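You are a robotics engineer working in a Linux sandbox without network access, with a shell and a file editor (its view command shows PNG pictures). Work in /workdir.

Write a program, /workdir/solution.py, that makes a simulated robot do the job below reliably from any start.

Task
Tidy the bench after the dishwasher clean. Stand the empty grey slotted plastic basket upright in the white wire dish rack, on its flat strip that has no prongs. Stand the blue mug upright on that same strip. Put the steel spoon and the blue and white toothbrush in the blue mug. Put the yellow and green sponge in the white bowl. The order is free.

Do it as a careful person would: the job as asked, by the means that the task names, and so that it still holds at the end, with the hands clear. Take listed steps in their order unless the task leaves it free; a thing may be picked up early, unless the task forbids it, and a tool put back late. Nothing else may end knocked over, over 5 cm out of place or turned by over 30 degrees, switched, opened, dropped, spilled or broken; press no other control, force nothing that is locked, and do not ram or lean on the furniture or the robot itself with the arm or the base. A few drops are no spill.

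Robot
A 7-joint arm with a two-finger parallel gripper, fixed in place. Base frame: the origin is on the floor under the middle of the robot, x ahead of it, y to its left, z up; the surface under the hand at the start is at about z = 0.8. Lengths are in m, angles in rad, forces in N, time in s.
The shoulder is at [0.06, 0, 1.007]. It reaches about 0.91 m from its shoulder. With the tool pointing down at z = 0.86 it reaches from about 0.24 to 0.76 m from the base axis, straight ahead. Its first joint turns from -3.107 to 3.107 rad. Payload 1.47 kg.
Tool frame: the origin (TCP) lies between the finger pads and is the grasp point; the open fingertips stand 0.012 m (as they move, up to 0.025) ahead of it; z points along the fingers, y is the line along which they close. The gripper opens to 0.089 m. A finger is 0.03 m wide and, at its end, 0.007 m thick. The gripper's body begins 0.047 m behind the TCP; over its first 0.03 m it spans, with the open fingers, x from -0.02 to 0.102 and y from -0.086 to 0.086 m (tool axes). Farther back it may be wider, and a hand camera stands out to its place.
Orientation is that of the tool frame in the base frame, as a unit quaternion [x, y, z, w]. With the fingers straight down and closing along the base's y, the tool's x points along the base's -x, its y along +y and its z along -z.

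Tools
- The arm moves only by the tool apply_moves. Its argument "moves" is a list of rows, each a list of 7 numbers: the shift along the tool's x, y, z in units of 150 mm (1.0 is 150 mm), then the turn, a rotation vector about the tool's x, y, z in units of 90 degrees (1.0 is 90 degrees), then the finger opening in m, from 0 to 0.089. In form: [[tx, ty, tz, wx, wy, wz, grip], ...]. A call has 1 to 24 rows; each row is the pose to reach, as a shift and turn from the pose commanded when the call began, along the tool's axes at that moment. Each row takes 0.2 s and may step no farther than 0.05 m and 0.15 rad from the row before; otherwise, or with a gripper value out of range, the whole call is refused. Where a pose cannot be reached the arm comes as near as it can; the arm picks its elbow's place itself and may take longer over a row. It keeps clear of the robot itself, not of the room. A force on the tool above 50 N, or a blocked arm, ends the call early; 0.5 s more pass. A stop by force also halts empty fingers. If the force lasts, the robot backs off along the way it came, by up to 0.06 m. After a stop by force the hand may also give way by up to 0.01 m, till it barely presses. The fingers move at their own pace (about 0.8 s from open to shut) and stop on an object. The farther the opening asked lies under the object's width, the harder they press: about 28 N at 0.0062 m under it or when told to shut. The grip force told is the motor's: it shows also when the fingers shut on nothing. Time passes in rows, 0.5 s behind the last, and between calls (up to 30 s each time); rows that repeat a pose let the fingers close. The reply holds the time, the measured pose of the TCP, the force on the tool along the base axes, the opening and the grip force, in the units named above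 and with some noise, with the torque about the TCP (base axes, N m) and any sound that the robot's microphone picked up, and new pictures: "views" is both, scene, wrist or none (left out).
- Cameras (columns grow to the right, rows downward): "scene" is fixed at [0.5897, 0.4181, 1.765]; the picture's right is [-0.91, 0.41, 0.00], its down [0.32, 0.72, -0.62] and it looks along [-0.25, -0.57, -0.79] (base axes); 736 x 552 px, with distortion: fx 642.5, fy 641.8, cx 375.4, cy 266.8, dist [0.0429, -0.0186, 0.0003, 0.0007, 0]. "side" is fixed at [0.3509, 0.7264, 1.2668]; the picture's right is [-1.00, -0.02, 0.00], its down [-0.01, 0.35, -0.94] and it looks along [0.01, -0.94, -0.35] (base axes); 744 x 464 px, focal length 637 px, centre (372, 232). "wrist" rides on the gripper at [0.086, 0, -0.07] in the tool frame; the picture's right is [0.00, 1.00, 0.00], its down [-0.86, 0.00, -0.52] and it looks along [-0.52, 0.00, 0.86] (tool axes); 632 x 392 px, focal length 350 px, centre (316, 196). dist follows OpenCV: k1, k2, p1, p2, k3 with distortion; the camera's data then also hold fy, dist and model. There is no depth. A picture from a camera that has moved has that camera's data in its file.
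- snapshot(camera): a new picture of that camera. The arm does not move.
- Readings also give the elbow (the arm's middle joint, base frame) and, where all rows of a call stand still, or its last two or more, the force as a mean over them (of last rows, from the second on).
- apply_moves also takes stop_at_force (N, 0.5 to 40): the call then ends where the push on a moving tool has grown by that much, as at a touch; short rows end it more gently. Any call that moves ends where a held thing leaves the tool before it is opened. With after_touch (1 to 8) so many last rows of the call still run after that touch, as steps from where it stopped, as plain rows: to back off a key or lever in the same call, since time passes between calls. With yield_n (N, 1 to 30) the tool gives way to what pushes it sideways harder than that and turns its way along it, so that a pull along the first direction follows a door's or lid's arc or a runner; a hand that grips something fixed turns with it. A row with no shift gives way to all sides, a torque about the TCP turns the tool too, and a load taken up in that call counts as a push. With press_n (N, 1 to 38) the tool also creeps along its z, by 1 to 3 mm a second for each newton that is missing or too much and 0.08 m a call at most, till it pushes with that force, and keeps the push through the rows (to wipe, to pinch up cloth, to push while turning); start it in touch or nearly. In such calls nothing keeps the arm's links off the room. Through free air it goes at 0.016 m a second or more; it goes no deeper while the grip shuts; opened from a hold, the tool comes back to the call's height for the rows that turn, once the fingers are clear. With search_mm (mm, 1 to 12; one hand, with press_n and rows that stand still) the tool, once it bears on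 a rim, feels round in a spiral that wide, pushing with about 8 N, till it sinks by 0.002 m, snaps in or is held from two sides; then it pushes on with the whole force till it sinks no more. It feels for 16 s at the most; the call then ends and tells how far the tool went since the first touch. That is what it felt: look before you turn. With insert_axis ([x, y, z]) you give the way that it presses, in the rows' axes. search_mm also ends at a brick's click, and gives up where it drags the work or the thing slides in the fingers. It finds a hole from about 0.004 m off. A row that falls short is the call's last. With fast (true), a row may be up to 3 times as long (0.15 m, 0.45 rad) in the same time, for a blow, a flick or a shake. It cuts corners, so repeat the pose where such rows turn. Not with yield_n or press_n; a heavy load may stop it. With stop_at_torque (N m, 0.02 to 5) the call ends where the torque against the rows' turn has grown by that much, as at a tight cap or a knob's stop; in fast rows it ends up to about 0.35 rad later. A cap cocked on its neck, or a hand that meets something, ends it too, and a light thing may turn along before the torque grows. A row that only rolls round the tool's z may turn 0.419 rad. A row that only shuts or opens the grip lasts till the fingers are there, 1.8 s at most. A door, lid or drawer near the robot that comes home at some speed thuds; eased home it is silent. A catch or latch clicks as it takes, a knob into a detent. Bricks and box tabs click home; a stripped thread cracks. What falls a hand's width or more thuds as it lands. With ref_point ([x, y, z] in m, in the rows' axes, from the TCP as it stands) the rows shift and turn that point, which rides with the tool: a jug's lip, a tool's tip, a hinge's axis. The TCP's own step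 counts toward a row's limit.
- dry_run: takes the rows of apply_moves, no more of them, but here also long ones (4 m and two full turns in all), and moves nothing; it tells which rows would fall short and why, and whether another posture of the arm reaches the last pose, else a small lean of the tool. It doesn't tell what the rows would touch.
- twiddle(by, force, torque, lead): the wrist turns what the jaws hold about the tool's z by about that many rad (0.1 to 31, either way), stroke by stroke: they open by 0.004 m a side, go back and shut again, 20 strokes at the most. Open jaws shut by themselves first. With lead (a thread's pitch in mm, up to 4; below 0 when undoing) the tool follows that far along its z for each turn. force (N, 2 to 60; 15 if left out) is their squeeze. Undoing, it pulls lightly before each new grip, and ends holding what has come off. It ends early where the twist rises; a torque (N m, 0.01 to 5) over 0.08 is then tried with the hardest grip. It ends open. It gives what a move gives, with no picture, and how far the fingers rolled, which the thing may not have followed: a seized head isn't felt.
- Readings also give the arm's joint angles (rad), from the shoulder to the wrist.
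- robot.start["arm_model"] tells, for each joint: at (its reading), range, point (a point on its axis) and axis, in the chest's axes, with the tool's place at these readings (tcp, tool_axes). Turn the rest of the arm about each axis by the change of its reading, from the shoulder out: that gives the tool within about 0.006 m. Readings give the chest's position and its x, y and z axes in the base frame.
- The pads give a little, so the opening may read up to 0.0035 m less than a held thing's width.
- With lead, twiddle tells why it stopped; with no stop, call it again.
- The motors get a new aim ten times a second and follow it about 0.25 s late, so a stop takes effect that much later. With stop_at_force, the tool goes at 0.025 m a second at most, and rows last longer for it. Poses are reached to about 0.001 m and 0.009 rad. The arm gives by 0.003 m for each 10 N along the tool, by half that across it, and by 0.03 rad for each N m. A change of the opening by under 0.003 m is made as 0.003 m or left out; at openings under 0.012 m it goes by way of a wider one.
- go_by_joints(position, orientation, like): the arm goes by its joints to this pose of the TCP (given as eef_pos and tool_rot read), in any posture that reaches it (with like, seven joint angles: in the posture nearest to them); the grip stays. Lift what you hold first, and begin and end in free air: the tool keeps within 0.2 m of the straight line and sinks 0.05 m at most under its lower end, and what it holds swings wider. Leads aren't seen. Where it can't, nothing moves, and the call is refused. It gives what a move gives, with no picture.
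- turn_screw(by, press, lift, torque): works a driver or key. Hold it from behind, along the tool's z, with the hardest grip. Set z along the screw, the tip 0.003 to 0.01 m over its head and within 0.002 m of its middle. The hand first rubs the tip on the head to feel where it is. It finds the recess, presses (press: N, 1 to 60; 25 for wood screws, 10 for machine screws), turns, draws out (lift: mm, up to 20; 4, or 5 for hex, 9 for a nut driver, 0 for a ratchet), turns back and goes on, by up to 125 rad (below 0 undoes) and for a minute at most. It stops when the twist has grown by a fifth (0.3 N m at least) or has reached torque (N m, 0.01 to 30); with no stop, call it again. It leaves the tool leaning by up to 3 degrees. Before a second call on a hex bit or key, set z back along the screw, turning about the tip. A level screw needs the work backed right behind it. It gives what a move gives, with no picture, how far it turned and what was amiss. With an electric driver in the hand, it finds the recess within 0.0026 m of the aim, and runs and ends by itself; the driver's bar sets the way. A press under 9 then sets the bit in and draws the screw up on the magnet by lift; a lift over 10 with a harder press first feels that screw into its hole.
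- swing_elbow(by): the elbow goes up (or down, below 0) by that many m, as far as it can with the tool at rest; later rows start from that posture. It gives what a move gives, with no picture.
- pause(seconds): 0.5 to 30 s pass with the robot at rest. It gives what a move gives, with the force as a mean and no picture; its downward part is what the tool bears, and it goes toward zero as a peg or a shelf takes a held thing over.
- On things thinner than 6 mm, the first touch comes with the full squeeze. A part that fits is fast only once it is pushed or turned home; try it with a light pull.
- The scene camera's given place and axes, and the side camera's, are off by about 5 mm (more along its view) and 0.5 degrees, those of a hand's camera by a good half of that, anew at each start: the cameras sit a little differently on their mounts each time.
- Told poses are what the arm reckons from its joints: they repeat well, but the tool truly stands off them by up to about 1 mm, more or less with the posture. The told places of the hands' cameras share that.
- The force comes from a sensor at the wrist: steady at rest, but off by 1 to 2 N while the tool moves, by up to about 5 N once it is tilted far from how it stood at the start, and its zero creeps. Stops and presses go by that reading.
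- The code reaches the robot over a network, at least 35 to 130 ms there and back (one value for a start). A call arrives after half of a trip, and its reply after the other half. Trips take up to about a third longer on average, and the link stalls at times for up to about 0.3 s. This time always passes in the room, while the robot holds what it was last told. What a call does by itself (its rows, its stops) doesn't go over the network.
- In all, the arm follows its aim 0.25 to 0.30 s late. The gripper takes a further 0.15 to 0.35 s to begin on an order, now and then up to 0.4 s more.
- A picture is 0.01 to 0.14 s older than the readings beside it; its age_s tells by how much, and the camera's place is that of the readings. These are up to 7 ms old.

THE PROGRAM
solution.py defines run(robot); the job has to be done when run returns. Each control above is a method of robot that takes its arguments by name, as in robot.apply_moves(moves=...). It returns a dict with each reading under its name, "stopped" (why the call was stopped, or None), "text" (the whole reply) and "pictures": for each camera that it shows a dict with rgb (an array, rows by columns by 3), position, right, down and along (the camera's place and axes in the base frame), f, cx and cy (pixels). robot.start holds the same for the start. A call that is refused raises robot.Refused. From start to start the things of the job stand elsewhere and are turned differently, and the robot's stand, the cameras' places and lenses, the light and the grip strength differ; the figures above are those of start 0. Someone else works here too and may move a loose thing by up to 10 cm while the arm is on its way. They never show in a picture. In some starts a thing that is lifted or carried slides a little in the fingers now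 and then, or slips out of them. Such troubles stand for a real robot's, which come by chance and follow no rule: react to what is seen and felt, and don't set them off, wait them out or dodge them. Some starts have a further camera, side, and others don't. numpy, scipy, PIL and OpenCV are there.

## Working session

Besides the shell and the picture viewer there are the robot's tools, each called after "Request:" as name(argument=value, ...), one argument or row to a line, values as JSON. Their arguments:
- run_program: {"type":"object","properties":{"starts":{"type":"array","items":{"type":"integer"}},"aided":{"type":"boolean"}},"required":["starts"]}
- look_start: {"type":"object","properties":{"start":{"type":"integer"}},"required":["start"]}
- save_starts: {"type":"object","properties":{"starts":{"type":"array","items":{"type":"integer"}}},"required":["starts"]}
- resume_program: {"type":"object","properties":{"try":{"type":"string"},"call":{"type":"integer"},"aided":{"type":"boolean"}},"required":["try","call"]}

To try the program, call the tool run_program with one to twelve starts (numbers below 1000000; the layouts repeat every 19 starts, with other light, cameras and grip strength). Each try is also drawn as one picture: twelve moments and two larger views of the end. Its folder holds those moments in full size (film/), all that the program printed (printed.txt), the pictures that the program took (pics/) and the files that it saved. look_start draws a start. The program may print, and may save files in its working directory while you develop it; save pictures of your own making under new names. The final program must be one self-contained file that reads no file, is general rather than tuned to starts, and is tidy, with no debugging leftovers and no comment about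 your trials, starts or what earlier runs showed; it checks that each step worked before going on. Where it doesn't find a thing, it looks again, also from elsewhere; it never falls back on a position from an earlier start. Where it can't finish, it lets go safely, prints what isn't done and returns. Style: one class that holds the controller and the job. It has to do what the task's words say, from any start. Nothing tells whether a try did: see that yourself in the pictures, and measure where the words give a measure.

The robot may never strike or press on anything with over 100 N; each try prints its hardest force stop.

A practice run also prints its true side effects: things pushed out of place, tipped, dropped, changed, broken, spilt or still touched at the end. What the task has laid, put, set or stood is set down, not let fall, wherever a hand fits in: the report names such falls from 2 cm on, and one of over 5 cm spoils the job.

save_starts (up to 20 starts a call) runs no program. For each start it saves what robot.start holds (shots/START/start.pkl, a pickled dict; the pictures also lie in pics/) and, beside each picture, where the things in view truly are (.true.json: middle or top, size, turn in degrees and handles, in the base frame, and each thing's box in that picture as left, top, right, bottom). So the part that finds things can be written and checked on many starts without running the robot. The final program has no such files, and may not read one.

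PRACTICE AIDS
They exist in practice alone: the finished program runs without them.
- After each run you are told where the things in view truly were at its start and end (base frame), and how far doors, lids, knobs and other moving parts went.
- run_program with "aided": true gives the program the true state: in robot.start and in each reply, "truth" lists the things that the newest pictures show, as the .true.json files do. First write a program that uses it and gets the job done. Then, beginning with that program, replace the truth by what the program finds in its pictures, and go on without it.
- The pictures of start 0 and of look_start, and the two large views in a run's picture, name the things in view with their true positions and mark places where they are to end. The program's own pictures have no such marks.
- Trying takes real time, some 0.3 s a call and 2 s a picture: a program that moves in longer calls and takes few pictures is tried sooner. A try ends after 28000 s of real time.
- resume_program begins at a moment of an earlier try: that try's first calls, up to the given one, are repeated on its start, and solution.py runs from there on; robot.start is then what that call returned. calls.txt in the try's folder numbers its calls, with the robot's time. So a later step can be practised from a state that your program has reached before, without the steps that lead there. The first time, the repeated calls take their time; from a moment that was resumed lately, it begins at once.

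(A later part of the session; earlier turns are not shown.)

```bash
cd /workdir && ls -la . src tmp runs && cat src/a_geometry.py
```

```text
.:
total 60
drwxr-xr-x  8 agent agent  4096 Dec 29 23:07 .
drwxr-xr-x 22 root  root   4096 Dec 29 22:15 ..
drwxr-xr-x  2 agent agent  4096 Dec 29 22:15 pics
drwxr-xr-x 13 agent agent  4096 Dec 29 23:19 runs
drwxr-xr-x 22 agent agent  4096 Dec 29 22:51 shots
-rw-r--r--  1 agent agent 27600 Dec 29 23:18 solution.py
drwxr-xr-x  2 agent agent  4096 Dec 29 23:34 src
drwxr-xr-x  3 agent agent  4096 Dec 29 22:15 start0
drwxr-xr-x  2 agent agent  4096 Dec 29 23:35 tmp

runs:
total 52
drwxr-xr-x 13 agent agent 4096 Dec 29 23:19 .
drwxr-xr-x  8 agent agent 4096 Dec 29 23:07 ..
drwxr-xr-x  4 agent agent 4096 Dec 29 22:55 002_start0
drwxr-xr-x  4 agent agent 4096 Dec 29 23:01 003_start0
drwxr-xr-x  4 agent agent 4096 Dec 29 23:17 004_start0
drwxr-xr-x  4 agent agent 4096 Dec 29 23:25 005_start1
drwxr-xr-x  4 agent agent 4096 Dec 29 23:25 005_start12
drwxr-xr-x  4 agent agent 4096 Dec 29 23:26 005_start14
drwxr-xr-x  4 agent agent 4096 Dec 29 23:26 005_start2
drwxr-xr-x  4 agent agent 4096 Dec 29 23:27 005_start3
drwxr-xr-x  4 agent agent 4096 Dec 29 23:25 005_start4
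drwxr-xr-x  4 agent agent 4096 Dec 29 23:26 005_start5
drwxr-xr-x  4 agent agent 4096 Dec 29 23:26 005_start9

src:
total 52
drwxr-xr-x 2 agent agent  4096 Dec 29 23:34 .
drwxr-xr-x 8 agent agent  4096 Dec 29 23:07 ..
-rw-r--r-- 1 agent agent  6462 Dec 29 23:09 a_geometry.py
-rw-r--r-- 1 agent agent  9667 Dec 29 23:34 b_vision.py
-rw-r--r-- 1 agent agent 18856 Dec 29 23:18 c_job.py
-rw-r--r-- 1 agent agent  2282 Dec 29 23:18 z_aided.py

tmp:
total 4932
drwxr-xr-x 2 agent agent   4096 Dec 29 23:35 .
drwxr-xr-x 8 agent agent   4096 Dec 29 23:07 ..
-rw-r--r-- 1 agent agent 592645 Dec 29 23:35 a.jpg
-rw-r--r-- 1 agent agent   2591 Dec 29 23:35 calib.py
-rw-r--r-- 1 agent agent   1566 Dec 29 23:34 data.py
-rw-r--r-- 1 agent agent    878 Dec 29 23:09 dbg.py
-rw-r--r-- 1 agent agent   1836 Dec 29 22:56 dev.py
-rw-r--r-- 1 agent agent   1869 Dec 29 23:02 kin.py
-rw-r--r-- 1 agent agent 725808 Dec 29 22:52 m_scene_0.jpg
-rw-r--r-- 1 agent agent 836398 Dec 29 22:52 m_scene_12.jpg
-rw-r--r-- 1 agent agent 298075 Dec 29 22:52 m_scene_18.jpg
-rw-r--r-- 1 agent agent 803561 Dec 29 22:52 m_scene_6.jpg
-rw-r--r-- 1 agent agent 873569 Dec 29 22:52 m_wrist_0.jpg
-rw-r--r-- 1 agent agent 856555 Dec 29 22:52 m_wrist_10.jpg
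-rw-r--r-- 1 agent agent   1019 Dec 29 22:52 mont.py
-rw-r--r-- 1 agent agent   1310 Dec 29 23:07 plantest.py
-rw-r--r-- 1 agent agent    623 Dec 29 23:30 sheet.py
-rw-r--r-- 1 agent agent   1387 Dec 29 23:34 t_local.py
import itertools

import cv2
import numpy as np
from scipy.optimize import minimize
from scipy.spatial.transform import Rotation

# A pose is [x, y, z, yaw, pitch, roll]: with all angles zero the fingers point down and the
# camera side of the hand points along x; pitch swings the fingers toward the camera side.
# A spot is [x, y, z, yaw]: where a thing's foot stands and how the thing is turned.

BENCH = 0.8                 # height of the bench top
SHOULDER = np.array([0.06, 0.0, 1.007])
WIDE = 0.089                # full opening of the fingers
TIP = 0.025                 # nearly shut fingertips stand this far ahead of the TCP
CLEAR = 1.08                # an empty hand at this height passes over all things of the job
MAX_TWIST = np.radians(176)  # the hand's yaw against the direction of the arm

RACK_FLOOR = 0.024          # heights over a thing's foot, and other sizes
RACK_RIM = 0.122
STRIP = 0.083               # the flat strip's middle line, from the middle of the rack
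CROSS_WIRES = np.r_[np.linspace(-0.172, 0.094, 10), 0.142, 0.172]
BASKET_RIM = 0.12
BASKET_HANDLE = 0.175
MUG_RADIUS = 0.039
MUG_HEIGHT = 0.095
MUG_FLOOR = 0.007
BOWL_RADIUS = 0.075
BOWL_HEIGHT = 0.068
SPONGE_HEIGHT = 0.032
HALF_UTENSIL = 0.095


def wrap(angle):
    return (angle + np.pi) % (2 * np.pi) - np.pi


def heading(yaw):
    return np.array([np.cos(yaw), np.sin(yaw), 0.0])


def axes(pose):
    """The tool's axes at a pose, as the columns of a matrix."""
    return Rotation.from_euler("ZYX", [pose[3], -pose[4], pose[5] + np.pi]).as_matrix()


def pose_from(position, rotation):
    yaw, pitch, roll = rotation.as_euler("ZYX")
    return np.array([*position, yaw, -pitch, wrap(roll - np.pi)])


def shifted(pose, by):
    return pose + np.r_[by, 0, 0, 0]


def at_height(pose, z):
    return np.r_[pose[:2], z, pose[3:]]


def azimuth(point):
    return np.arctan2(point[1] - SHOULDER[1], point[0] - SHOULDER[0])


def radius(point):
    return np.linalg.norm(point[:2] - SHOULDER[:2])


def to_polar(pose):
    turn = azimuth(pose)
    return np.array([turn, radius(pose), pose[2], wrap(pose[3] - turn), pose[4], pose[5]])


def from_polar(polar):
    x, y, _ = SHOULDER + polar[1] * heading(polar[0])
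    return np.array([x, y, polar[2], polar[3] + polar[0], polar[4], polar[5]])


def between(start, goal, step, turn):
    """Poses from start to goal that swing round the shoulder and never wind the wrist up."""
    a, b = to_polar(start), to_polar(goal)
    swing, outward, upward, twist, pitch, roll = b - a
    length = np.linalg.norm([swing * max(a[1], b[1]), outward, upward])
    angle = np.linalg.norm([swing + twist, pitch, roll])
    count = int(max(length / step, angle / turn)) + 1
    return [from_polar(a + (b - a) * k / count) for k in range(1, count + 1)]


def stretch(pose):
    """How far the wrist is from the shoulder at a pose; the straight arm spans 0.649 m."""
    fingers = axes(pose)[:, 2]
    flange = pose[:3] - 0.247 * fingers - SHOULDER
    along = flange @ fingers
    return np.hypot(along, np.linalg.norm(flange - along * fingers) - 0.076)


def eased(pose):
    """The pose made easy to reach: moved out if too near the robot, leaned out if too far."""
    polar = to_polar(pose)
    polar[1] = max(polar[1], np.interp(pose[2], [0.87, 0.95, 1.1], [0.19, 0.29, 0.33]))
    sideways = heading(polar[0] - np.pi / 2)
    for lean in np.radians(np.arange(0, 46, 2.5)):
        turned = Rotation.from_rotvec(lean * sideways) * Rotation.from_matrix(axes(pose))
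        result = pose_from(from_polar(polar)[:3], turned)
        if stretch(result) < 0.622:
            break
    return result


def placed(points, spot):
    """Points of a thing's own frame, in the base frame."""
    c, s = np.cos(spot[3]), np.sin(spot[3])
    return np.asarray(points) @ np.array([[c, s, 0], [-s, c, 0], [0, 0, 1]]) + spot[:3]


def line(*corners, step=0.008):
    """Points along the straight pieces that join the corners."""
    corners = np.array(corners, float)
    return np.vstack([np.linspace(a, b, int(np.linalg.norm(b - a) / step) + 2)
                      for a, b in zip(corners, corners[1:])])


def rectangle(x, y, z, step=0.008):
    return line((x, y, z), (-x, y, z), (-x, -y, z), (x, -y, z), (x, y, z), step=step)


def ring(r, z, count=36):
    angles = np.arange(count) * 2 * np.pi / count
    return np.column_stack([r * np.cos(angles), r * np.sin(angles), np.full(count, z)])


# The outlines that the hand has to keep clear of, each in its thing's own frame.
OUTLINES = {
    "rack": np.vstack([rectangle(0.207, 0.157, RACK_RIM), rectangle(0.203, 0.153, 0.07)]
                      + [line((x, 0.0, 0.075), (x, 0.1, 0.075)) for x in CROSS_WIRES[:10]]),
    "basket": np.vstack([rectangle(0.095, 0.045, z) for z in (0.01, 0.04, 0.08, BASKET_RIM)]
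                        + [line((-0.103, 0, 0.12), (-0.103, 0, 0.135), (-0.05, 0, 0.18),
                                (0.05, 0, 0.18), (0.103, 0, 0.135), (0.103, 0, 0.12))]),
    "mug": np.vstack([ring(MUG_RADIUS, z) for z in (0.01, 0.035, 0.065, MUG_HEIGHT)]
                     + [line((0.045, 0, 0.085), (0.075, 0, 0.075), (0.075, 0, 0.03))]),
    "bowl": np.vstack([ring(BOWL_RADIUS, BOWL_HEIGHT, 60), ring(0.06, 0.035)]),
    "sponge": np.vstack([rectangle(0.045, 0.03, z) for z in (0.01, SPONGE_HEIGHT)]),
    "spoon": line((-HALF_UTENSIL, 0, 0.008), (HALF_UTENSIL, 0, 0.008)),
    "toothbrush": line((-HALF_UTENSIL, 0, 0.008), (HALF_UTENSIL, 0, 0.008)),
}


def clearance(pose, opening, points):
    """The gap between the hand and the nearest of the points; below 0 if one lies inside it."""
    half = opening / 2
    boxes = np.array([
        [[-0.015, half, -0.02], [0.015, half + 0.011, TIP - 1.6 * opening ** 2]],  # finger
        [[-0.016, half, -0.047], [0.016, half + 0.035, -0.015]],                   # knuckle
        [[-0.02, -0.1, -0.08], [0.025, half + 0.042, -0.047]],                     # palm
        [[-0.063, -0.1, -0.16], [0.045, 0.06, -0.08]],                             # body
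        [[-0.05, -0.1, -0.3], [0.05, 0.05, -0.16]],                                # wrist
        [[0.045, -0.1, -0.11], [0.105, 0.022, -0.052]],                            # camera
    ])
    local = (points - pose[:3]) @ axes(pose)
    local[:, 1] = np.abs(local[:, 1])
    outside = np.maximum(boxes[:, :1] - local, local - boxes[:, 1:])
    gaps = np.linalg.norm(np.maximum(outside, 0), axis=2) + np.minimum(outside.max(axis=2), 0)
    return gaps.min()
```

```bash
cd /workdir && cat src/b_vision.py && cat src/z_aided.py
```

```text
# ---- Finding things: a picture becomes maps of colour classes, and each thing is a template of
# ---- points in space that should (weight over 0) or should not (under 0) show a class.

COOL, PALE, GREY, BLUE, FOAM, SEEN = range(6)


def ramp(values, low, high):
    return np.clip((values - low) / (high - low), 0, 1)


def project(picture, points):
    """The pixel positions of base-frame points; those behind the camera land far outside."""
    camera = np.array([picture["right"], picture["down"], picture["along"]])
    local = (points - picture["position"]) @ camera.T
    flat = np.clip(local[..., :2] / np.maximum(local[..., 2:], 1e-4), -1.3, 1.3)
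    if "dist" in picture:
        square = (flat ** 2).sum(axis=-1, keepdims=True)
        flat = flat * (1 + picture["dist"][0] * square + picture["dist"][1] * square ** 2)
    focal = [picture["f"], picture.get("fy", picture["f"])]
    return (flat * focal + [picture["cx"] - 0.5, picture["cy"] - 0.5]).astype(np.float32)


def classify(picture, hidden=()):
    """The picture with its class maps, judged against the colour of the bench's wood.

    Each entry of hidden is a set of points whose outline blocks the camera's view.
    """
    logs = np.log(cv2.GaussianBlur(picture["rgb"].astype(np.float32), (0, 0), 0.7) + 4)
    red, green, blue = logs.transpose(2, 0, 1)
    warmth, greenness, light = red - blue, green - (red + blue) / 2, logs.mean(axis=2)
    wood = (warmth > 0.22) & (warmth < 0.7) & (abs(greenness - 0.03) < 0.1) & (light > 4.2)
    for values, usual in ((warmth, 0.36), (greenness, 0.03), (light, 4.9)):
        values -= np.median(values[wood]) if wood.mean() > 0.03 else usual
    cool = ramp(-warmth, 0.08, 0.25)
    bluish = ramp(-warmth, 0.45, 0.75)
    foam = ramp(greenness, 0.07, 0.18) * ramp(warmth, -1.0, -0.8) * ramp(green - red, -0.45, -0.3)
    plain = cool * (1 - bluish) * (1 - foam)
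    seen = np.ones_like(cool)
    for points in hidden:
        cv2.fillConvexPoly(seen, cv2.convexHull(project(picture, points).astype(np.int32)), 0)
    maps = np.dstack([cool, plain * ramp(light, -0.9, 0.1),
                      plain * ramp(light, -1.7, -1.3) * ramp(-light, -0.2, 0.1),
                      bluish * ramp(-greenness, -0.25, -0.15), foam, np.ones_like(cool)])
    return dict(picture, maps=(maps * seen[..., None]).astype(np.float32))


def sample(views, points, blur=0.0):
    """The class maps at a 2-D array of points, averaged over the views that show each point."""
    total = 0
    for view in views:
        maps = view["maps"]
        if blur:
            distance = np.linalg.norm(np.median(points, axis=(0, 1)) - view["position"])
            maps = cv2.GaussianBlur(maps, (0, 0), blur * view["f"] / distance)
        total = total + cv2.remap(maps, project(view, points), None, cv2.INTER_LINEAR)
    return total / np.maximum(total[..., SEEN:], 1)


def template(*parts):
    """Joins parts (class, weight, points) into arrays; a part's points share its weight."""
    return (np.concatenate([np.full(len(points), kind) for kind, _, points in parts]),
            np.concatenate([np.full(len(points), weight / len(points)) for _, weight, points in parts]),
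            np.vstack([points for _, _, points in parts]))


def beside(points, by):
    return np.vstack([points + by, points - by])


def ridge(kind, weight, points, across):
    """The parts for a thin line of a class that has none of that class to either side."""
    return (kind, weight, points), (kind, -weight, beside(points, np.array(across)))


def rack_template():
    step = 0.02
    floor = np.vstack([line((x, -0.14, 0.022), (x, 0.14, 0.022), step=step) for x in CROSS_WIRES])
    hoops = np.vstack([line((x, 0.02, 0.075), (x, 0.08, 0.075), step=step) for x in CROSS_WIRES[:10]])
    rails = np.vstack([line((-0.18, y, z), (0.18, y, z), step=step) for y, z in (
        (0.157, RACK_RIM), (-0.157, RACK_RIM), (0.149, 0.02), (-0.149, 0.02),
        (0.094, 0.02), (-0.003, 0.02), (-0.085, 0.02))])
    ends = np.vstack([line((x, -0.13, z), (x, 0.13, z), step=step) for x, z in (
        (0.207, RACK_RIM), (-0.207, RACK_RIM), (0.199, 0.02), (-0.199, 0.02))])
    return template(*ridge(PALE, 0.45, floor, (0.009, 0, 0)), *ridge(PALE, 0.3, hoops, (0.009, 0, 0)),
                    *ridge(PALE, 0.6, rails, (0, 0.009, 0)), *ridge(PALE, 0.45, ends, (0.009, 0, 0)))


def basket_template():
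    handle = line((-0.1, 0, 0.13), (-0.05, 0, BASKET_HANDLE), (0.05, 0, BASKET_HANDLE), (0.1, 0, 0.13))
    return template((GREY, 0.4, rectangle(0.07, 0.02, 0.0, 0.012)),
                    (COOL, 0.4, rectangle(0.091, 0.04, BASKET_RIM - 0.002)),
                    (COOL, -0.4, rectangle(0.101, 0.051, BASKET_RIM)),
                    (COOL, -0.2, rectangle(0.115, 0.065, 0.0, 0.012)),
                    (GREY, 0.2, handle), *ridge(PALE, 0.4, handle, (0, 0.011, 0)))


def mug_template():
    handle = line((0.048, 0, 0.076), (0.062, 0, 0.074), (0.071, 0, 0.06), (0.07, 0, 0.045), step=0.005)
    return template((BLUE, 0.6, ring(MUG_RADIUS, MUG_HEIGHT - 0.001)), (BLUE, -0.6, ring(0.031, MUG_HEIGHT)),
                    (COOL, 0.3, ring(0.034, MUG_HEIGHT)), (PALE, 0.2, ring(0.034, MUG_HEIGHT)),
                    (COOL, -0.3, ring(0.047, MUG_HEIGHT)), (PALE, -0.2, ring(0.047, MUG_HEIGHT)),
                    *ridge(BLUE, 0.4, handle, (0, 0.014, 0)))


def spoon_template():
    handle = line((-0.088, 0, 0.003), (0.025, 0, 0.012), step=0.005)
    scoop = ring(1, 0, 24) * [0.026, 0.014, 0] + [0.062, 0, 0.01]
    around = ring(1, 0, 24) * [0.038, 0.026, 0] + [0.062, 0, 0.01]
    return template(*ridge(COOL, 0.55, handle, (0, 0.011, 0)), (BLUE, -1, handle), (COOL, 0.45, scoop),
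                    (COOL, -0.4, around), (COOL, -0.05, line((-0.107, 0, 0.003), (-0.099, 0, 0.003))))


def toothbrush_template():
    grip = line((0.004, 0, 0.008), (0.066, 0, 0.008), step=0.004)
    neck = line((-0.088, 0, 0.008), (-0.008, 0, 0.008), step=0.005)
    tail = line((0.076, 0, 0.008), (0.086, 0, 0.008), step=0.004)
    return template(*ridge(BLUE, 0.55, grip, (0, 0.012, 0)), *ridge(PALE, 0.45, neck, (0, 0.01, 0)),
                    (BLUE, -0.4, neck), (BLUE, -0.1, tail), (PALE, 0.05, tail))


TEMPLATES = {
    "rack": rack_template(),
    "basket": basket_template(),
    "mug": mug_template(),
    "spoon": spoon_template(),
    "toothbrush": toothbrush_template(),
    "bowl": template((PALE, 0.7, ring(0.07, BOWL_HEIGHT)), (PALE, 0.3, ring(0.06, BOWL_HEIGHT)),
                     (PALE, -0.7, ring(0.081, BOWL_HEIGHT)), (PALE, -0.3, ring(0.095, BOWL_HEIGHT))),
    "sponge": template((FOAM, 0.7, rectangle(0.04, 0.026, 0.02)), (FOAM, 0.3, rectangle(0.025, 0.012, 0.02)),
                       (FOAM, -0.6, rectangle(0.052, 0.037, 0.02)), (FOAM, -0.5, rectangle(0.065, 0.05, 0.02))),
}


def match(name, views, spots):
    """How well the views show the thing at each of the spots: near 1 is best, 0 is not at all."""
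    kinds, weights, points = TEMPLATES[name]
    shown = sample(views, np.array([placed(points, spot) for spot in spots]))
    return shown[:, np.arange(len(kinds)), kinds] @ weights


def refine(name, views, spot):
    """The best match near a spot, as (score, spot)."""
    reach = np.abs(TEMPLATES[name][2][:, :2]).max()
    moves = np.array(list(itertools.product((0, -1, 1), (0, -1, 1), (0,), (0, -1 / reach, 1 / reach))))
    for size in (0.004, 0.004, 0.003, 0.002, 0.002, 0.001, 0.001, 0.0005):
        spots = spot + size * moves
        scores = match(name, views, spots)
        spot = spots[scores.argmax()]
    return scores.max(), spot


def search(name, views, centre, span, cell=0.004):
    """The best matches within span of the centre and at its height, as (score, spot), best first."""
    kinds, weights, points = TEMPLATES[name]
    reach = np.linalg.norm(points[:, :2], axis=1).max()
    inner, rim = int(span / cell), int(reach / cell) + 1
    ticks = cell * np.arange(-inner - rim, inner + rim + 1)
    grid = np.dstack([*np.meshgrid(ticks, ticks, indexing="ij"), np.zeros((len(ticks),) * 2)]) + centre[:3]
    levels = np.round(points[:, 2], 2)
    planes = {z: sample(views, grid + [0, 0, z], blur=cell / 2).transpose(2, 0, 1).copy() for z in set(levels)}
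    size = 2 * inner + 1
    found = []
    for yaw in np.arange(0, 2 * np.pi, 2 * cell / reach) if name != "bowl" else [0.0]:
        offsets = np.round(placed(points, [0, 0, 0, yaw])[:, :2] / cell).astype(int) + rim
        scores = np.zeros((size, size), np.float32)
        for (i, j), z, kind, weight in zip(offsets, levels, kinds, weights):
            cv2.scaleAdd(planes[z][kind, i:i + size, j:j + size], weight, scores, scores)
        for _ in range(2):
            _, score, _, (j, i) = cv2.minMaxLoc(scores)
            found.append((score, np.r_[grid[i + rim, j + rim], yaw]))
            cv2.circle(scores, (j, i), 5, -1, -1)
    distinct = []
    for _, spot in sorted(found, key=lambda entry: -entry[0]):
        if all(np.linalg.norm(spot[:2] - other[:2]) > 0.015 or abs(wrap(spot[3] - other[3])) > 0.4
               for other in distinct):
            distinct.append(spot)
    return sorted((refine(name, views, spot) for spot in distinct[:6]), key=lambda entry: -entry[0])


def finger_outlines(pose, opening):
    """The corners of each finger, for masking it out of the hand camera's picture."""
    half = opening / 2
    corners = [(x, y, z) for x in (-0.017, 0.017) for y, z in (
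        (half - 0.002, TIP + 0.002 - 1.6 * opening ** 2), (half + 0.011, TIP + 0.002 - 1.6 * opening ** 2),
        (half - 0.002, -0.045), (half + 0.026, -0.045))]
    return [(np.array(corners) * [1, side, 1]) @ axes(pose).T + pose[:3] for side in (1, -1)]



import pickle
NAMES = {'cutlery basket': 'basket', 'drainer': 'rack', 'used mug': 'mug', 'spoon': 'spoon', 'toothbrush': 'toothbrush', 'sponge': 'sponge', 'used cereal bowl': 'bowl'}
def true_spots(things):
    out = {}
    for t in things:
        n = NAMES.get(t['name'])
        if not n: continue
        if n == 'sponge':
            c = np.array(t['corners']); e = max((c[1] - c[0])[:2], (c[2] - c[1])[:2], key=np.linalg.norm)
            out[n] = np.r_[t['centre'][:2], t['centre'][2] - .016, np.arctan2(e[1], e[0]) % np.pi]; continue
        y = np.radians(t['yaw'])
        if n == 'rack': out[n] = np.r_[(np.array(t['top']) + STRIP * heading(y + np.pi / 2))[:2], .8, y]; continue
        p = np.r_[t['centre'][:2], max(t['foot_top_z'][0], .8)]
        if n == 'mug': p -= .019 * heading(y)
        if n == 'basket': y += np.pi / 2
        if n == 'toothbrush': y += np.pi; p[2] = .8
        out[n] = np.r_[p, y]
    return out
class Aided(BenchTidier):
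    def set_down(self, *a):
        self.last = self.holding; super().set_down(*a)
    def survey(self):
        if not self.known: self.known.update(true_spots(self.robot.start['truth']))
        for a in (-60, -20, 20, 55):
            self.travel(from_polar([np.radians(a), .47, 1.2, 0, np.radians(33), 0]))
            self.see('rack')
    def see(self, name):
        r = self.robot.snapshot(camera='wrist')
        for n, s in true_spots(r['truth']).items():
            if n in self.known and n != getattr(self,'last',None) and np.linalg.norm(s[:2] - self.known[n][:2]) > .01: print('moved', n, self.state['time'], self.known[n].round(3), s.round(3), 'looking for', name)
            self.known[n] = s
        return self.known[name]
class Logged:
    def __init__(self, robot):
        self.robot, self.start, self.Refused, self.log = robot, robot.start, robot.Refused, []
    def __getattr__(self, name):
        def call(**k):
            r = getattr(self.robot, name)(**k)
            self.log.append((name, k, {a: b for a, b in r.items() if a != 'text'}))
            return r
        return call
import sys
def run(robot):
    sys.stdout = open('debug.txt', 'w', buffering=1)
    robot = Logged(robot)
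    try: Aided(robot).tidy()
    finally: pickle.dump((robot.start, robot.log), open('log.pkl', 'wb'))
```

```bash
cd /workdir && cat src/c_job.py
```

```text
class BenchTidier:
    """The arm's controller and the job."""

    def __init__(self, robot):
        self.robot = robot
        self.state = robot.start
        self.opening = WIDE
        self.holding = None
        self.known = {}
        self.slots = None
        self.lean = None

    # ---- The arm's kinematics

    def forward(self, joints):
        """The tool's place and axes, and each joint's point and axis, at these joint angles."""
        model = self.robot.start["arm_model"]
        points, spins = np.array(model["point"]), np.array(model["axis"])
        turns = Rotation.from_rotvec(spins * (joints - model["at"])[:, None]).as_matrix()
        turn, shift = np.eye(3), np.array(self.robot.start["chest position"])
        for i, point in enumerate(points.copy()):
            points[i], spins[i] = turn @ point + shift, turn @ spins[i]
            shift = shift + turn @ (point - turns[i] @ point)
            turn = turn @ turns[i]
        return turn @ model["tcp"] + shift, turn @ np.transpose(model["tool_axes"]), points, spins

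    def follow(self, joints, pose, free=np.ones(7)):
        """The joint angles that reach a nearby pose with the least motion, or None."""
        goal = axes(pose)
        for _ in range(8):
            place, turn, points, spins = self.forward(joints)
            error = np.r_[pose[:3] - place, Rotation.from_matrix(goal @ turn.T).as_rotvec()]
            if np.linalg.norm(error) < 0.002:
                return joints
            jacobian = np.vstack([np.cross(spins, place - points).T, spins.T]) * free
            damped = jacobian @ jacobian.T + 1e-4 * np.eye(6)
            joints = joints + jacobian.T @ np.linalg.solve(damped, error)
        return None

    def posture(self, pose):
        """The joint angles with the elbow straight up at a pose, or None."""
        polar = to_polar(pose)
        joints = np.array([polar[0], 0, 0, 1.6, 0, 1.55, -polar[3]])
        place, turn = self.forward(joints)[:2]
        for step in between(pose_from(place, Rotation.from_matrix(turn)), pose, 0.1, 0.3):
            joints = self.follow(joints, step, free=np.array([1, 1, 0, 1, 1, 1, 1]))
            if joints is None:
                return None
        return joints

    def reachable(self, route):
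        """Whether the arm can follow a route with its wrist bent and its elbow in front."""
        if any(stretch(pose) > 0.636 or abs(to_polar(pose)[3]) > MAX_TWIST for pose in route):
            return False
        joints = self.posture(route[0])
        for start, goal in zip(route, route[1:]):
            for pose in between(start, goal, 0.06, 0.2):
                joints = None if joints is None else self.follow(joints, pose)
                if joints is None or not (joints[1] > -0.75 and joints[3] < 3.13
                                          and 0.3 < joints[5] < 2.6 and abs(joints[6]) < 3.11):
                    return False
        return True

    def best(self, plans):
        """The cheapest of the (cost, route, ...) plans that the arm can follow."""
        for plan in sorted(plans, key=lambda plan: plan[0]):
            if self.reachable(plan[1]):
                return plan[1:]
        raise RuntimeError("no way within the arm's reach")

    # ---- Moving

    def here(self):
        return pose_from(self.state["eef_pos"], Rotation.from_quat(self.state["tool_rot"]))

    def send(self, poses, **options):
        """One call of apply_moves through the poses; returns why it stopped, if it did."""
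        start = self.here()
        turn = axes(start)
        rows = [[*((pose[:3] - start[:3]) @ turn / 0.15),
                 *(Rotation.from_matrix(turn.T @ axes(pose)).as_rotvec() / (np.pi / 2)),
                 self.opening] for pose in poses]
        self.state = self.robot.apply_moves(moves=np.array(rows).tolist(), **options)
        if self.holding and not self.gripped():
            name, self.holding = self.holding, None
            raise RuntimeError(f"the {name} slipped from the fingers")
        return self.state["stopped"]

    def move(self, *goals, step=0.03):
        """Goes through free air, by way of each of the goals."""
        turn = min(0.11, 5 * step)
        poses, start = [], self.here()
        for goal in goals:
            poses += between(start, goal, step, turn)
            start = goal
        for first in range(0, len(poses), 24):
            rows = poses[first:first + 24]
            stopped = self.send(rows)
            if stopped or np.linalg.norm(self.here()[:3] - rows[-1][:3]) > 0.012:
                raise RuntimeError(f"the arm stopped short ({stopped})")

    def feel(self, goal, step=0.005, force=5):
        """Goes slowly toward the goal; returns whether something was touched on the way."""
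        while True:
            poses = between(self.here(), goal, step, 0.03)
            if self.send(poses[:24], stop_at_force=force):
                return True
            if len(poses) <= 24:
                return False

    def fingers(self, opening):
        self.opening = opening
        self.send([self.here()] * 3)

    def gripped(self):
        return self.state["gripper_width"] > 0.0015 and self.state["grip_force"] > 2

    def grip(self, name, opening, widths):
        self.fingers(opening)
        print('grip', name, self.state["gripper_width"], self.state["grip_force"])
        if not (self.gripped() and widths[0] < self.state["gripper_width"] < widths[1]):
            raise RuntimeError(f"the fingers missed the {name}")
        self.holding = name

    def release(self, opening):
        self.holding = None
        self.fingers(opening)

    def straighten(self):
        """Brings the elbow back up where it has drifted aside."""
        pose = self.here()
        joints = self.posture(pose)
        if joints is not None and np.abs(joints - self.state["joint angles"]).max() > 0.3:
            self.by_joints(pose, joints)

    def by_joints(self, pose, joints):
        self.state = self.robot.go_by_joints(
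            position=pose[:3].tolist(), like=joints.tolist(),
            orientation=Rotation.from_matrix(axes(pose)).as_quat().tolist())

    def travel(self, goal):
        """Takes the empty hand to a pose, over everything on the bench."""
        start = self.here()
        route = [eased(at_height(pose, max(pose[2], CLEAR))) for pose in (start, goal)]
        middle = (to_polar(route[0]) + to_polar(route[1])) / 2
        if abs(to_polar(start)[3] - to_polar(goal)[3]) > 1 or abs(start[4] - goal[4]) > 0.6:
            route.insert(1, eased(from_polar(np.r_[middle[0], np.clip(middle[1], 0.36, 0.55), middle[2:4], 0, 0])))
        self.move(*route, step=0.04)
        self.straighten()
        self.move(goal)

    # ---- Looking

    def view_of(self, spot, height=1.1):
        """A pose from which the hand's camera looks down on a spot."""
        far = radius(spot)
        distance = np.clip(far - 0.04, 0.33, 0.66)
        pitch = np.radians(31) + np.arctan2(far - distance - 0.04, height + 0.1 - spot[2])
        pitch = min(pitch, np.interp(distance, [0.33, 0.45], np.radians([8, 45])))
        return from_polar([azimuth(spot), distance, height, 0, pitch, 0])

    def obstacles(self, *but):
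        return np.vstack([placed(OUTLINES[name], spot) for name, spot in self.known.items()
                          if name not in but])

    def find(self, name):
        self.travel(self.view_of(self.known[name]))
        return self.see(name)

    def approach(self, name, plan, opening):
        """Hovers over a thing until it is seen where the plan expects it, then goes down to it."""
        self.find(name)
        for _ in range(4):
            spot = self.known[name]
            route, *more = plan(spot)
            self.travel(route[0])
            seen = self.see(name)
            turn = wrap(seen[3] - spot[3])
            if np.linalg.norm(seen[:2] - spot[:2]) < 0.015 and abs(turn) < 0.15:
                local = placed(route[1][:3] - spot[:3], [0, 0, 0, -spot[3]])
                route[1] = np.r_[placed(local, seen), route[1][3] + turn, route[1][4:]]
                self.opening = opening
                self.move(shifted(route[1], [0, 0, 0.05]), step=0.02)
                return route, *more
        raise RuntimeError(f"the {name} does not stay where it was seen")

    def set_down(self, pose, opening):
        """Lowers the held thing until it stands, expected at this pose, and lets it go."""
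        touched = self.feel(shifted(pose, [0, 0, 0.008])) or self.feel(shifted(pose, [0, 0, -0.012]), step=0.002)
        print('set down', touched, (self.here() - pose)[:3].round(4), self.state['wrist_force'])
        self.release(opening)

    # ---- The job

    def choose_slots(self):
        """Shares the strip out: the mug at the end nearer the robot, the basket behind it."""
        rack = self.known["rack"]
        ends = [radius(placed([x, -STRIP, 0], rack)) for x in (-0.14, 0.14)]
        self.slots = {"mug": -0.142, "basket": 0.04} if abs(ends[0] - 0.58) < abs(ends[1] - 0.58) else {"mug": 0.118, "basket": -0.062}

    def on_strip(self, along):
        return placed([along, -STRIP, RACK_FLOOR], self.known["rack"])

    def plan_basket(self, spot):
        along = self.slots["basket"]
        handle = [0, 0, BASKET_HANDLE - 0.003]
        others = self.obstacles("basket")
        high = BENCH + RACK_RIM + BASKET_HANDLE + 0.03
        plans = []
        for pitch, grasp_turn, set_turn in itertools.product(np.radians([0, 15, 25, 35, 45]), (0, np.pi), (0, np.pi)):
            grasp = np.r_[spot[:3] + handle, spot[3] + grasp_turn, pitch, 0]
            down = np.r_[self.on_strip(along) + handle, self.known["rack"][3] + set_turn, pitch, 0]
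            over = at_height(np.r_[self.on_strip(-0.6 * along), down[3:]], high)
            route = [eased(shifted(grasp, [0, 0, 0.12])), grasp, shifted(grasp, [0, 0, 0.03]),
                     eased(at_height(grasp, high)), eased(over), shifted(down, [0, 0, 0.03]), down]
            cost = pitch + 0.3 * abs(to_polar(grasp)[3] - to_polar(down)[3]) + 20 * max(stretch(down) - 0.61, 0)
            plans.append((cost + crowding(grasp, 0.06, others), route))
        return self.best(plans)

    def do_basket(self):
        self.find("rack")
        self.choose_slots()
        route, = self.approach("basket", self.plan_basket, 0.06)
        if self.feel(route[1]):
            raise RuntimeError("the fingers met something above the basket's handle")
        self.grip("basket", 0, (0.004, 0.02))
        self.move(shifted(route[1], [0, 0, 0.03]), step=0.008)
        self.move(*route[3:6], step=0.02)
        self.set_down(route[6], 0.05)
        self.move(eased(shifted(route[6], np.array([0, 0, 0.03]) - 0.07 * axes(route[6])[:, 2])), step=0.02)
        self.fingers(WIDE)
        self.find("basket")

    def plan_mug(self, spot):
        rack, along = self.known["rack"], self.slots["mug"]
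        others = self.obstacles("mug")
        inward = 0 if along < 0 else np.pi
        high = BENCH + RACK_RIM + MUG_HEIGHT + 0.015
        plans = []
        for pitch, pinch, side, handle in itertools.product(
                np.radians([0, 12, 24]), np.radians(np.arange(45, 316, 15)), (1, -1), np.radians([-30, 0, 20, 40])):
            goal = np.r_[self.on_strip(along), rack[3] + inward - np.sign(along) * handle]
            rim = (MUG_RADIUS - 0.004) * heading(pinch) + [0, 0, MUG_HEIGHT - 0.01]
            grasp, down = (np.r_[placed(rim, s), s[3] + pinch + side * np.pi / 2, pitch, 0] for s in (spot, goal))
            route = [eased(shifted(grasp, [0, 0, 0.12])), grasp, shifted(grasp, [0, 0, 0.03]),
                     eased(at_height(grasp, high)), eased(at_height(down, high)), shifted(down, [0, 0, 0.05]), down]
            twists = to_polar(grasp)[3], to_polar(down)[3]
            cost = (pitch + 0.2 * abs(twists[0] - twists[1]) + 0.1 * abs(twists[0]) + 0.5 * abs(handle - np.radians(30))
                    + 0.3 * abs(np.sin(pinch)) + 20 * max(stretch(down) - 0.61, 0))
            plans.append((cost + crowding(grasp, 0.04, others) + crowding(down, 0.03, others), route))
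        return self.best(plans)

    def do_mug(self):
        route, = self.approach("mug", self.plan_mug, 0.04)
        if self.feel(route[1]):
            raise RuntimeError("the fingers met something above the mug's wall")
        self.grip("mug", 0, (0.002, 0.016))
        self.move(shifted(route[1], [0, 0, 0.03]), step=0.008)
        self.move(*route[3:5], step=0.02)
        if self.feel(route[5]):
            raise RuntimeError("the mug met something above the rack's floor")
        self.set_down(route[6], 0.03)
        self.move(eased(shifted(route[6], [0, 0, 0.07])), step=0.015)
        self.travel(self.view_of(self.known["rack"]))
        self.fingers(WIDE)
        self.see("mug")

    def plan_utensil(self, spot, length):
        """The end that the spot's yaw points to goes down; it is held this far from that end."""
        mug = self.known["mug"]
        grasp = np.r_[placed([HALF_UTENSIL - length, 0, TIP], spot), spot[3] + np.pi, 0, 0]
        polar = to_polar(grasp)
        polar[3] = np.clip(polar[3], 0.01 - MAX_TWIST, MAX_TWIST - 0.01)
        grasp = from_polar(polar)
        others = self.obstacles("spoon", "toothbrush")
        end = np.array([-length, 0, TIP - 0.005])
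        plans = []
        for twist, pitch in itertools.product(np.radians(np.arange(-100, 101, 10)), np.radians([72, 66])):
            yaw = azimuth(mug) + twist

            def tool(back, z, tilt):
                angles = [yaw, tilt, 0]
                return np.r_[mug[:3] - back * heading(yaw) + [0, 0, z] - axes([0, 0, 0, *angles]) @ end, angles]
            over = tool(0.003, MUG_HEIGHT + 0.025, np.radians(78))
            inside = tool(0.003, MUG_HEIGHT - 0.015, np.radians(78))
            down = tool(0.02, MUG_FLOOR, pitch)
            lifted = shifted(grasp, [0, 0, 0.05])
            clear = eased(at_height(grasp, 1.04))
            turned = from_polar([polar[0], max(polar[1], 0.45), 1.06, twist, 0, 0])
            tilted = np.r_[over[:3] - 0.05 * heading(yaw) + [0, 0, 0.03], yaw, np.radians(45), 0]
            route = [eased(shifted(grasp, [0, 0, 0.12])), grasp, lifted, clear, turned, tilted, over, inside, down]
            cost = (0.1 * abs(twist - polar[3]) + abs(abs(twist) - np.radians(50)) + np.radians(72) - pitch
                    + crowding(down, 0.03, others, 0.02))
            if self.lean is not None:
                cost += 3 * abs(wrap(yaw - self.lean))
            plans.append((cost, route))
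        return self.best(plans)

    def do_utensil(self, name):
        length = {"spoon": 0.135, "toothbrush": 0.128}[name]
        self.find("mug")
        route, = self.approach(name, lambda spot: self.plan_utensil(spot, length), 0.036)
        touched = self.feel(shifted(route[1], [0, 0, 0.006])) or self.feel(shifted(route[1], [0, 0, -0.006]), step=0.0015, force=3)
        print('bench', touched, (self.here() - route[1])[:3].round(4), self.state['wrist_force'])
        self.move(at_height(route[1], self.here()[2] + 0.0015))
        print(self.here()[2], self.state['wrist_force'])
        self.grip(name, 0, (0.001, 0.016))
        self.move(shifted(route[1], [0, 0, 0.03]), step=0.008)
        self.robot.snapshot(camera="wrist")
        self.move(*route[2:6], step=0.025)
        self.robot.snapshot(camera="wrist")
        self.move(route[6], step=0.02)
        self.robot.snapshot(camera="scene")
        if self.feel(route[7], force=4):
            raise RuntimeError(f"the {name} met the mug's rim")
        touched = self.feel(route[8], force=4) or self.feel(shifted(route[8], [0, 0, -0.01]), step=0.002, force=4)
        print('in', touched, (self.here() - route[8])[:3].round(4), self.state['wrist_force'], self.state['gripper_width'])
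        self.robot.snapshot(camera="scene")
        self.release(0.035)
        self.lean = route[8][3]
        pose = self.here()
        back = shifted(pose, [0, 0, 0.02] - 0.07 * axes(pose)[:, 2])
        self.move(back, step=0.015)
        self.move(np.r_[back[:2], CLEAR, back[3], np.radians(30), 0])
        self.fingers(WIDE)

    def plan_sponge(self, spot):
        bowl = self.known["bowl"]
        others = self.obstacles("sponge")
        plans = []
        for turn, pitch, twist in itertools.product((0, np.pi), np.radians([0, 15, 30]), np.radians([0, -20, 20])):
            grasp = eased(np.r_[spot[:3] + [0, 0, 0.03], spot[3] + turn, pitch, 0])
            down = eased(np.r_[bowl[:3] - 0.008 * heading(azimuth(bowl)) + [0, 0, 0.05], azimuth(bowl) + twist, grasp[4], 0])
            route = [eased(shifted(grasp, [0, 0, 0.12])), grasp, eased(at_height(grasp, 0.93)),
                     eased(at_height(down, 0.93)), down]
            cost = pitch + abs(twist) + 1.5 * abs(down[4] - grasp[4]) + abs(grasp[5]) + 0.1 * abs(to_polar(grasp)[3])
            plans.append((cost + crowding(grasp, WIDE, others), route))
        return self.best(plans)

    def do_sponge(self):
        self.find("bowl")
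        route, = self.approach("sponge", self.plan_sponge, WIDE)
        if self.feel(route[1]):
            raise RuntimeError("the fingers met something beside the sponge")
        self.grip("sponge", 0.042, (0.035, 0.07))
        self.move(shifted(route[1], [0, 0, 0.03]), step=0.008)
        self.move(*route[2:4], step=0.02)
        self.robot.snapshot(camera="wrist")
        self.set_down(route[4], 0.072)
        pose = self.here()
        self.move(eased(shifted(pose, [0, 0, 0.04] - 0.06 * axes(pose)[:, 2])), step=0.015)
        self.fingers(WIDE)
        self.find("bowl")

    def recover(self):
        self.release(min(WIDE, self.state["gripper_width"] + 0.025))
        self.move(eased(at_height(self.here(), max(CLEAR, self.here()[2]))))
        self.fingers(WIDE)

    def tidy(self):
        pose = from_polar([azimuth(self.here()), 0.45, 1.2, 0, np.radians(31), 0])
        self.by_joints(pose, self.posture(pose))
        self.survey()
        for step in (self.do_basket, self.do_mug, lambda: self.do_utensil("spoon"),
                     lambda: self.do_utensil("toothbrush"), self.do_sponge):
            for _ in range(3):
                try:
                    step()
                    break
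                except RuntimeError as trouble:
                    print("TROUBLE", self.state["time"], trouble, self.state["stopped"], self.here().round(3))
                    self.robot.snapshot(camera="scene")
                    self.recover()
                    self.survey()
        self.travel(from_polar([0, 0.42, 1.2, 0, 0.3, 0]))


def crowding(pose, opening, points, margin=0.025):
    """A cost that grows as the hand comes nearer to the points than the margin."""
    return 4 * (max(margin - clearance(pose, opening, points), 0) / margin) ** 2


def run(robot):
    BenchTidier(robot).tidy()
```

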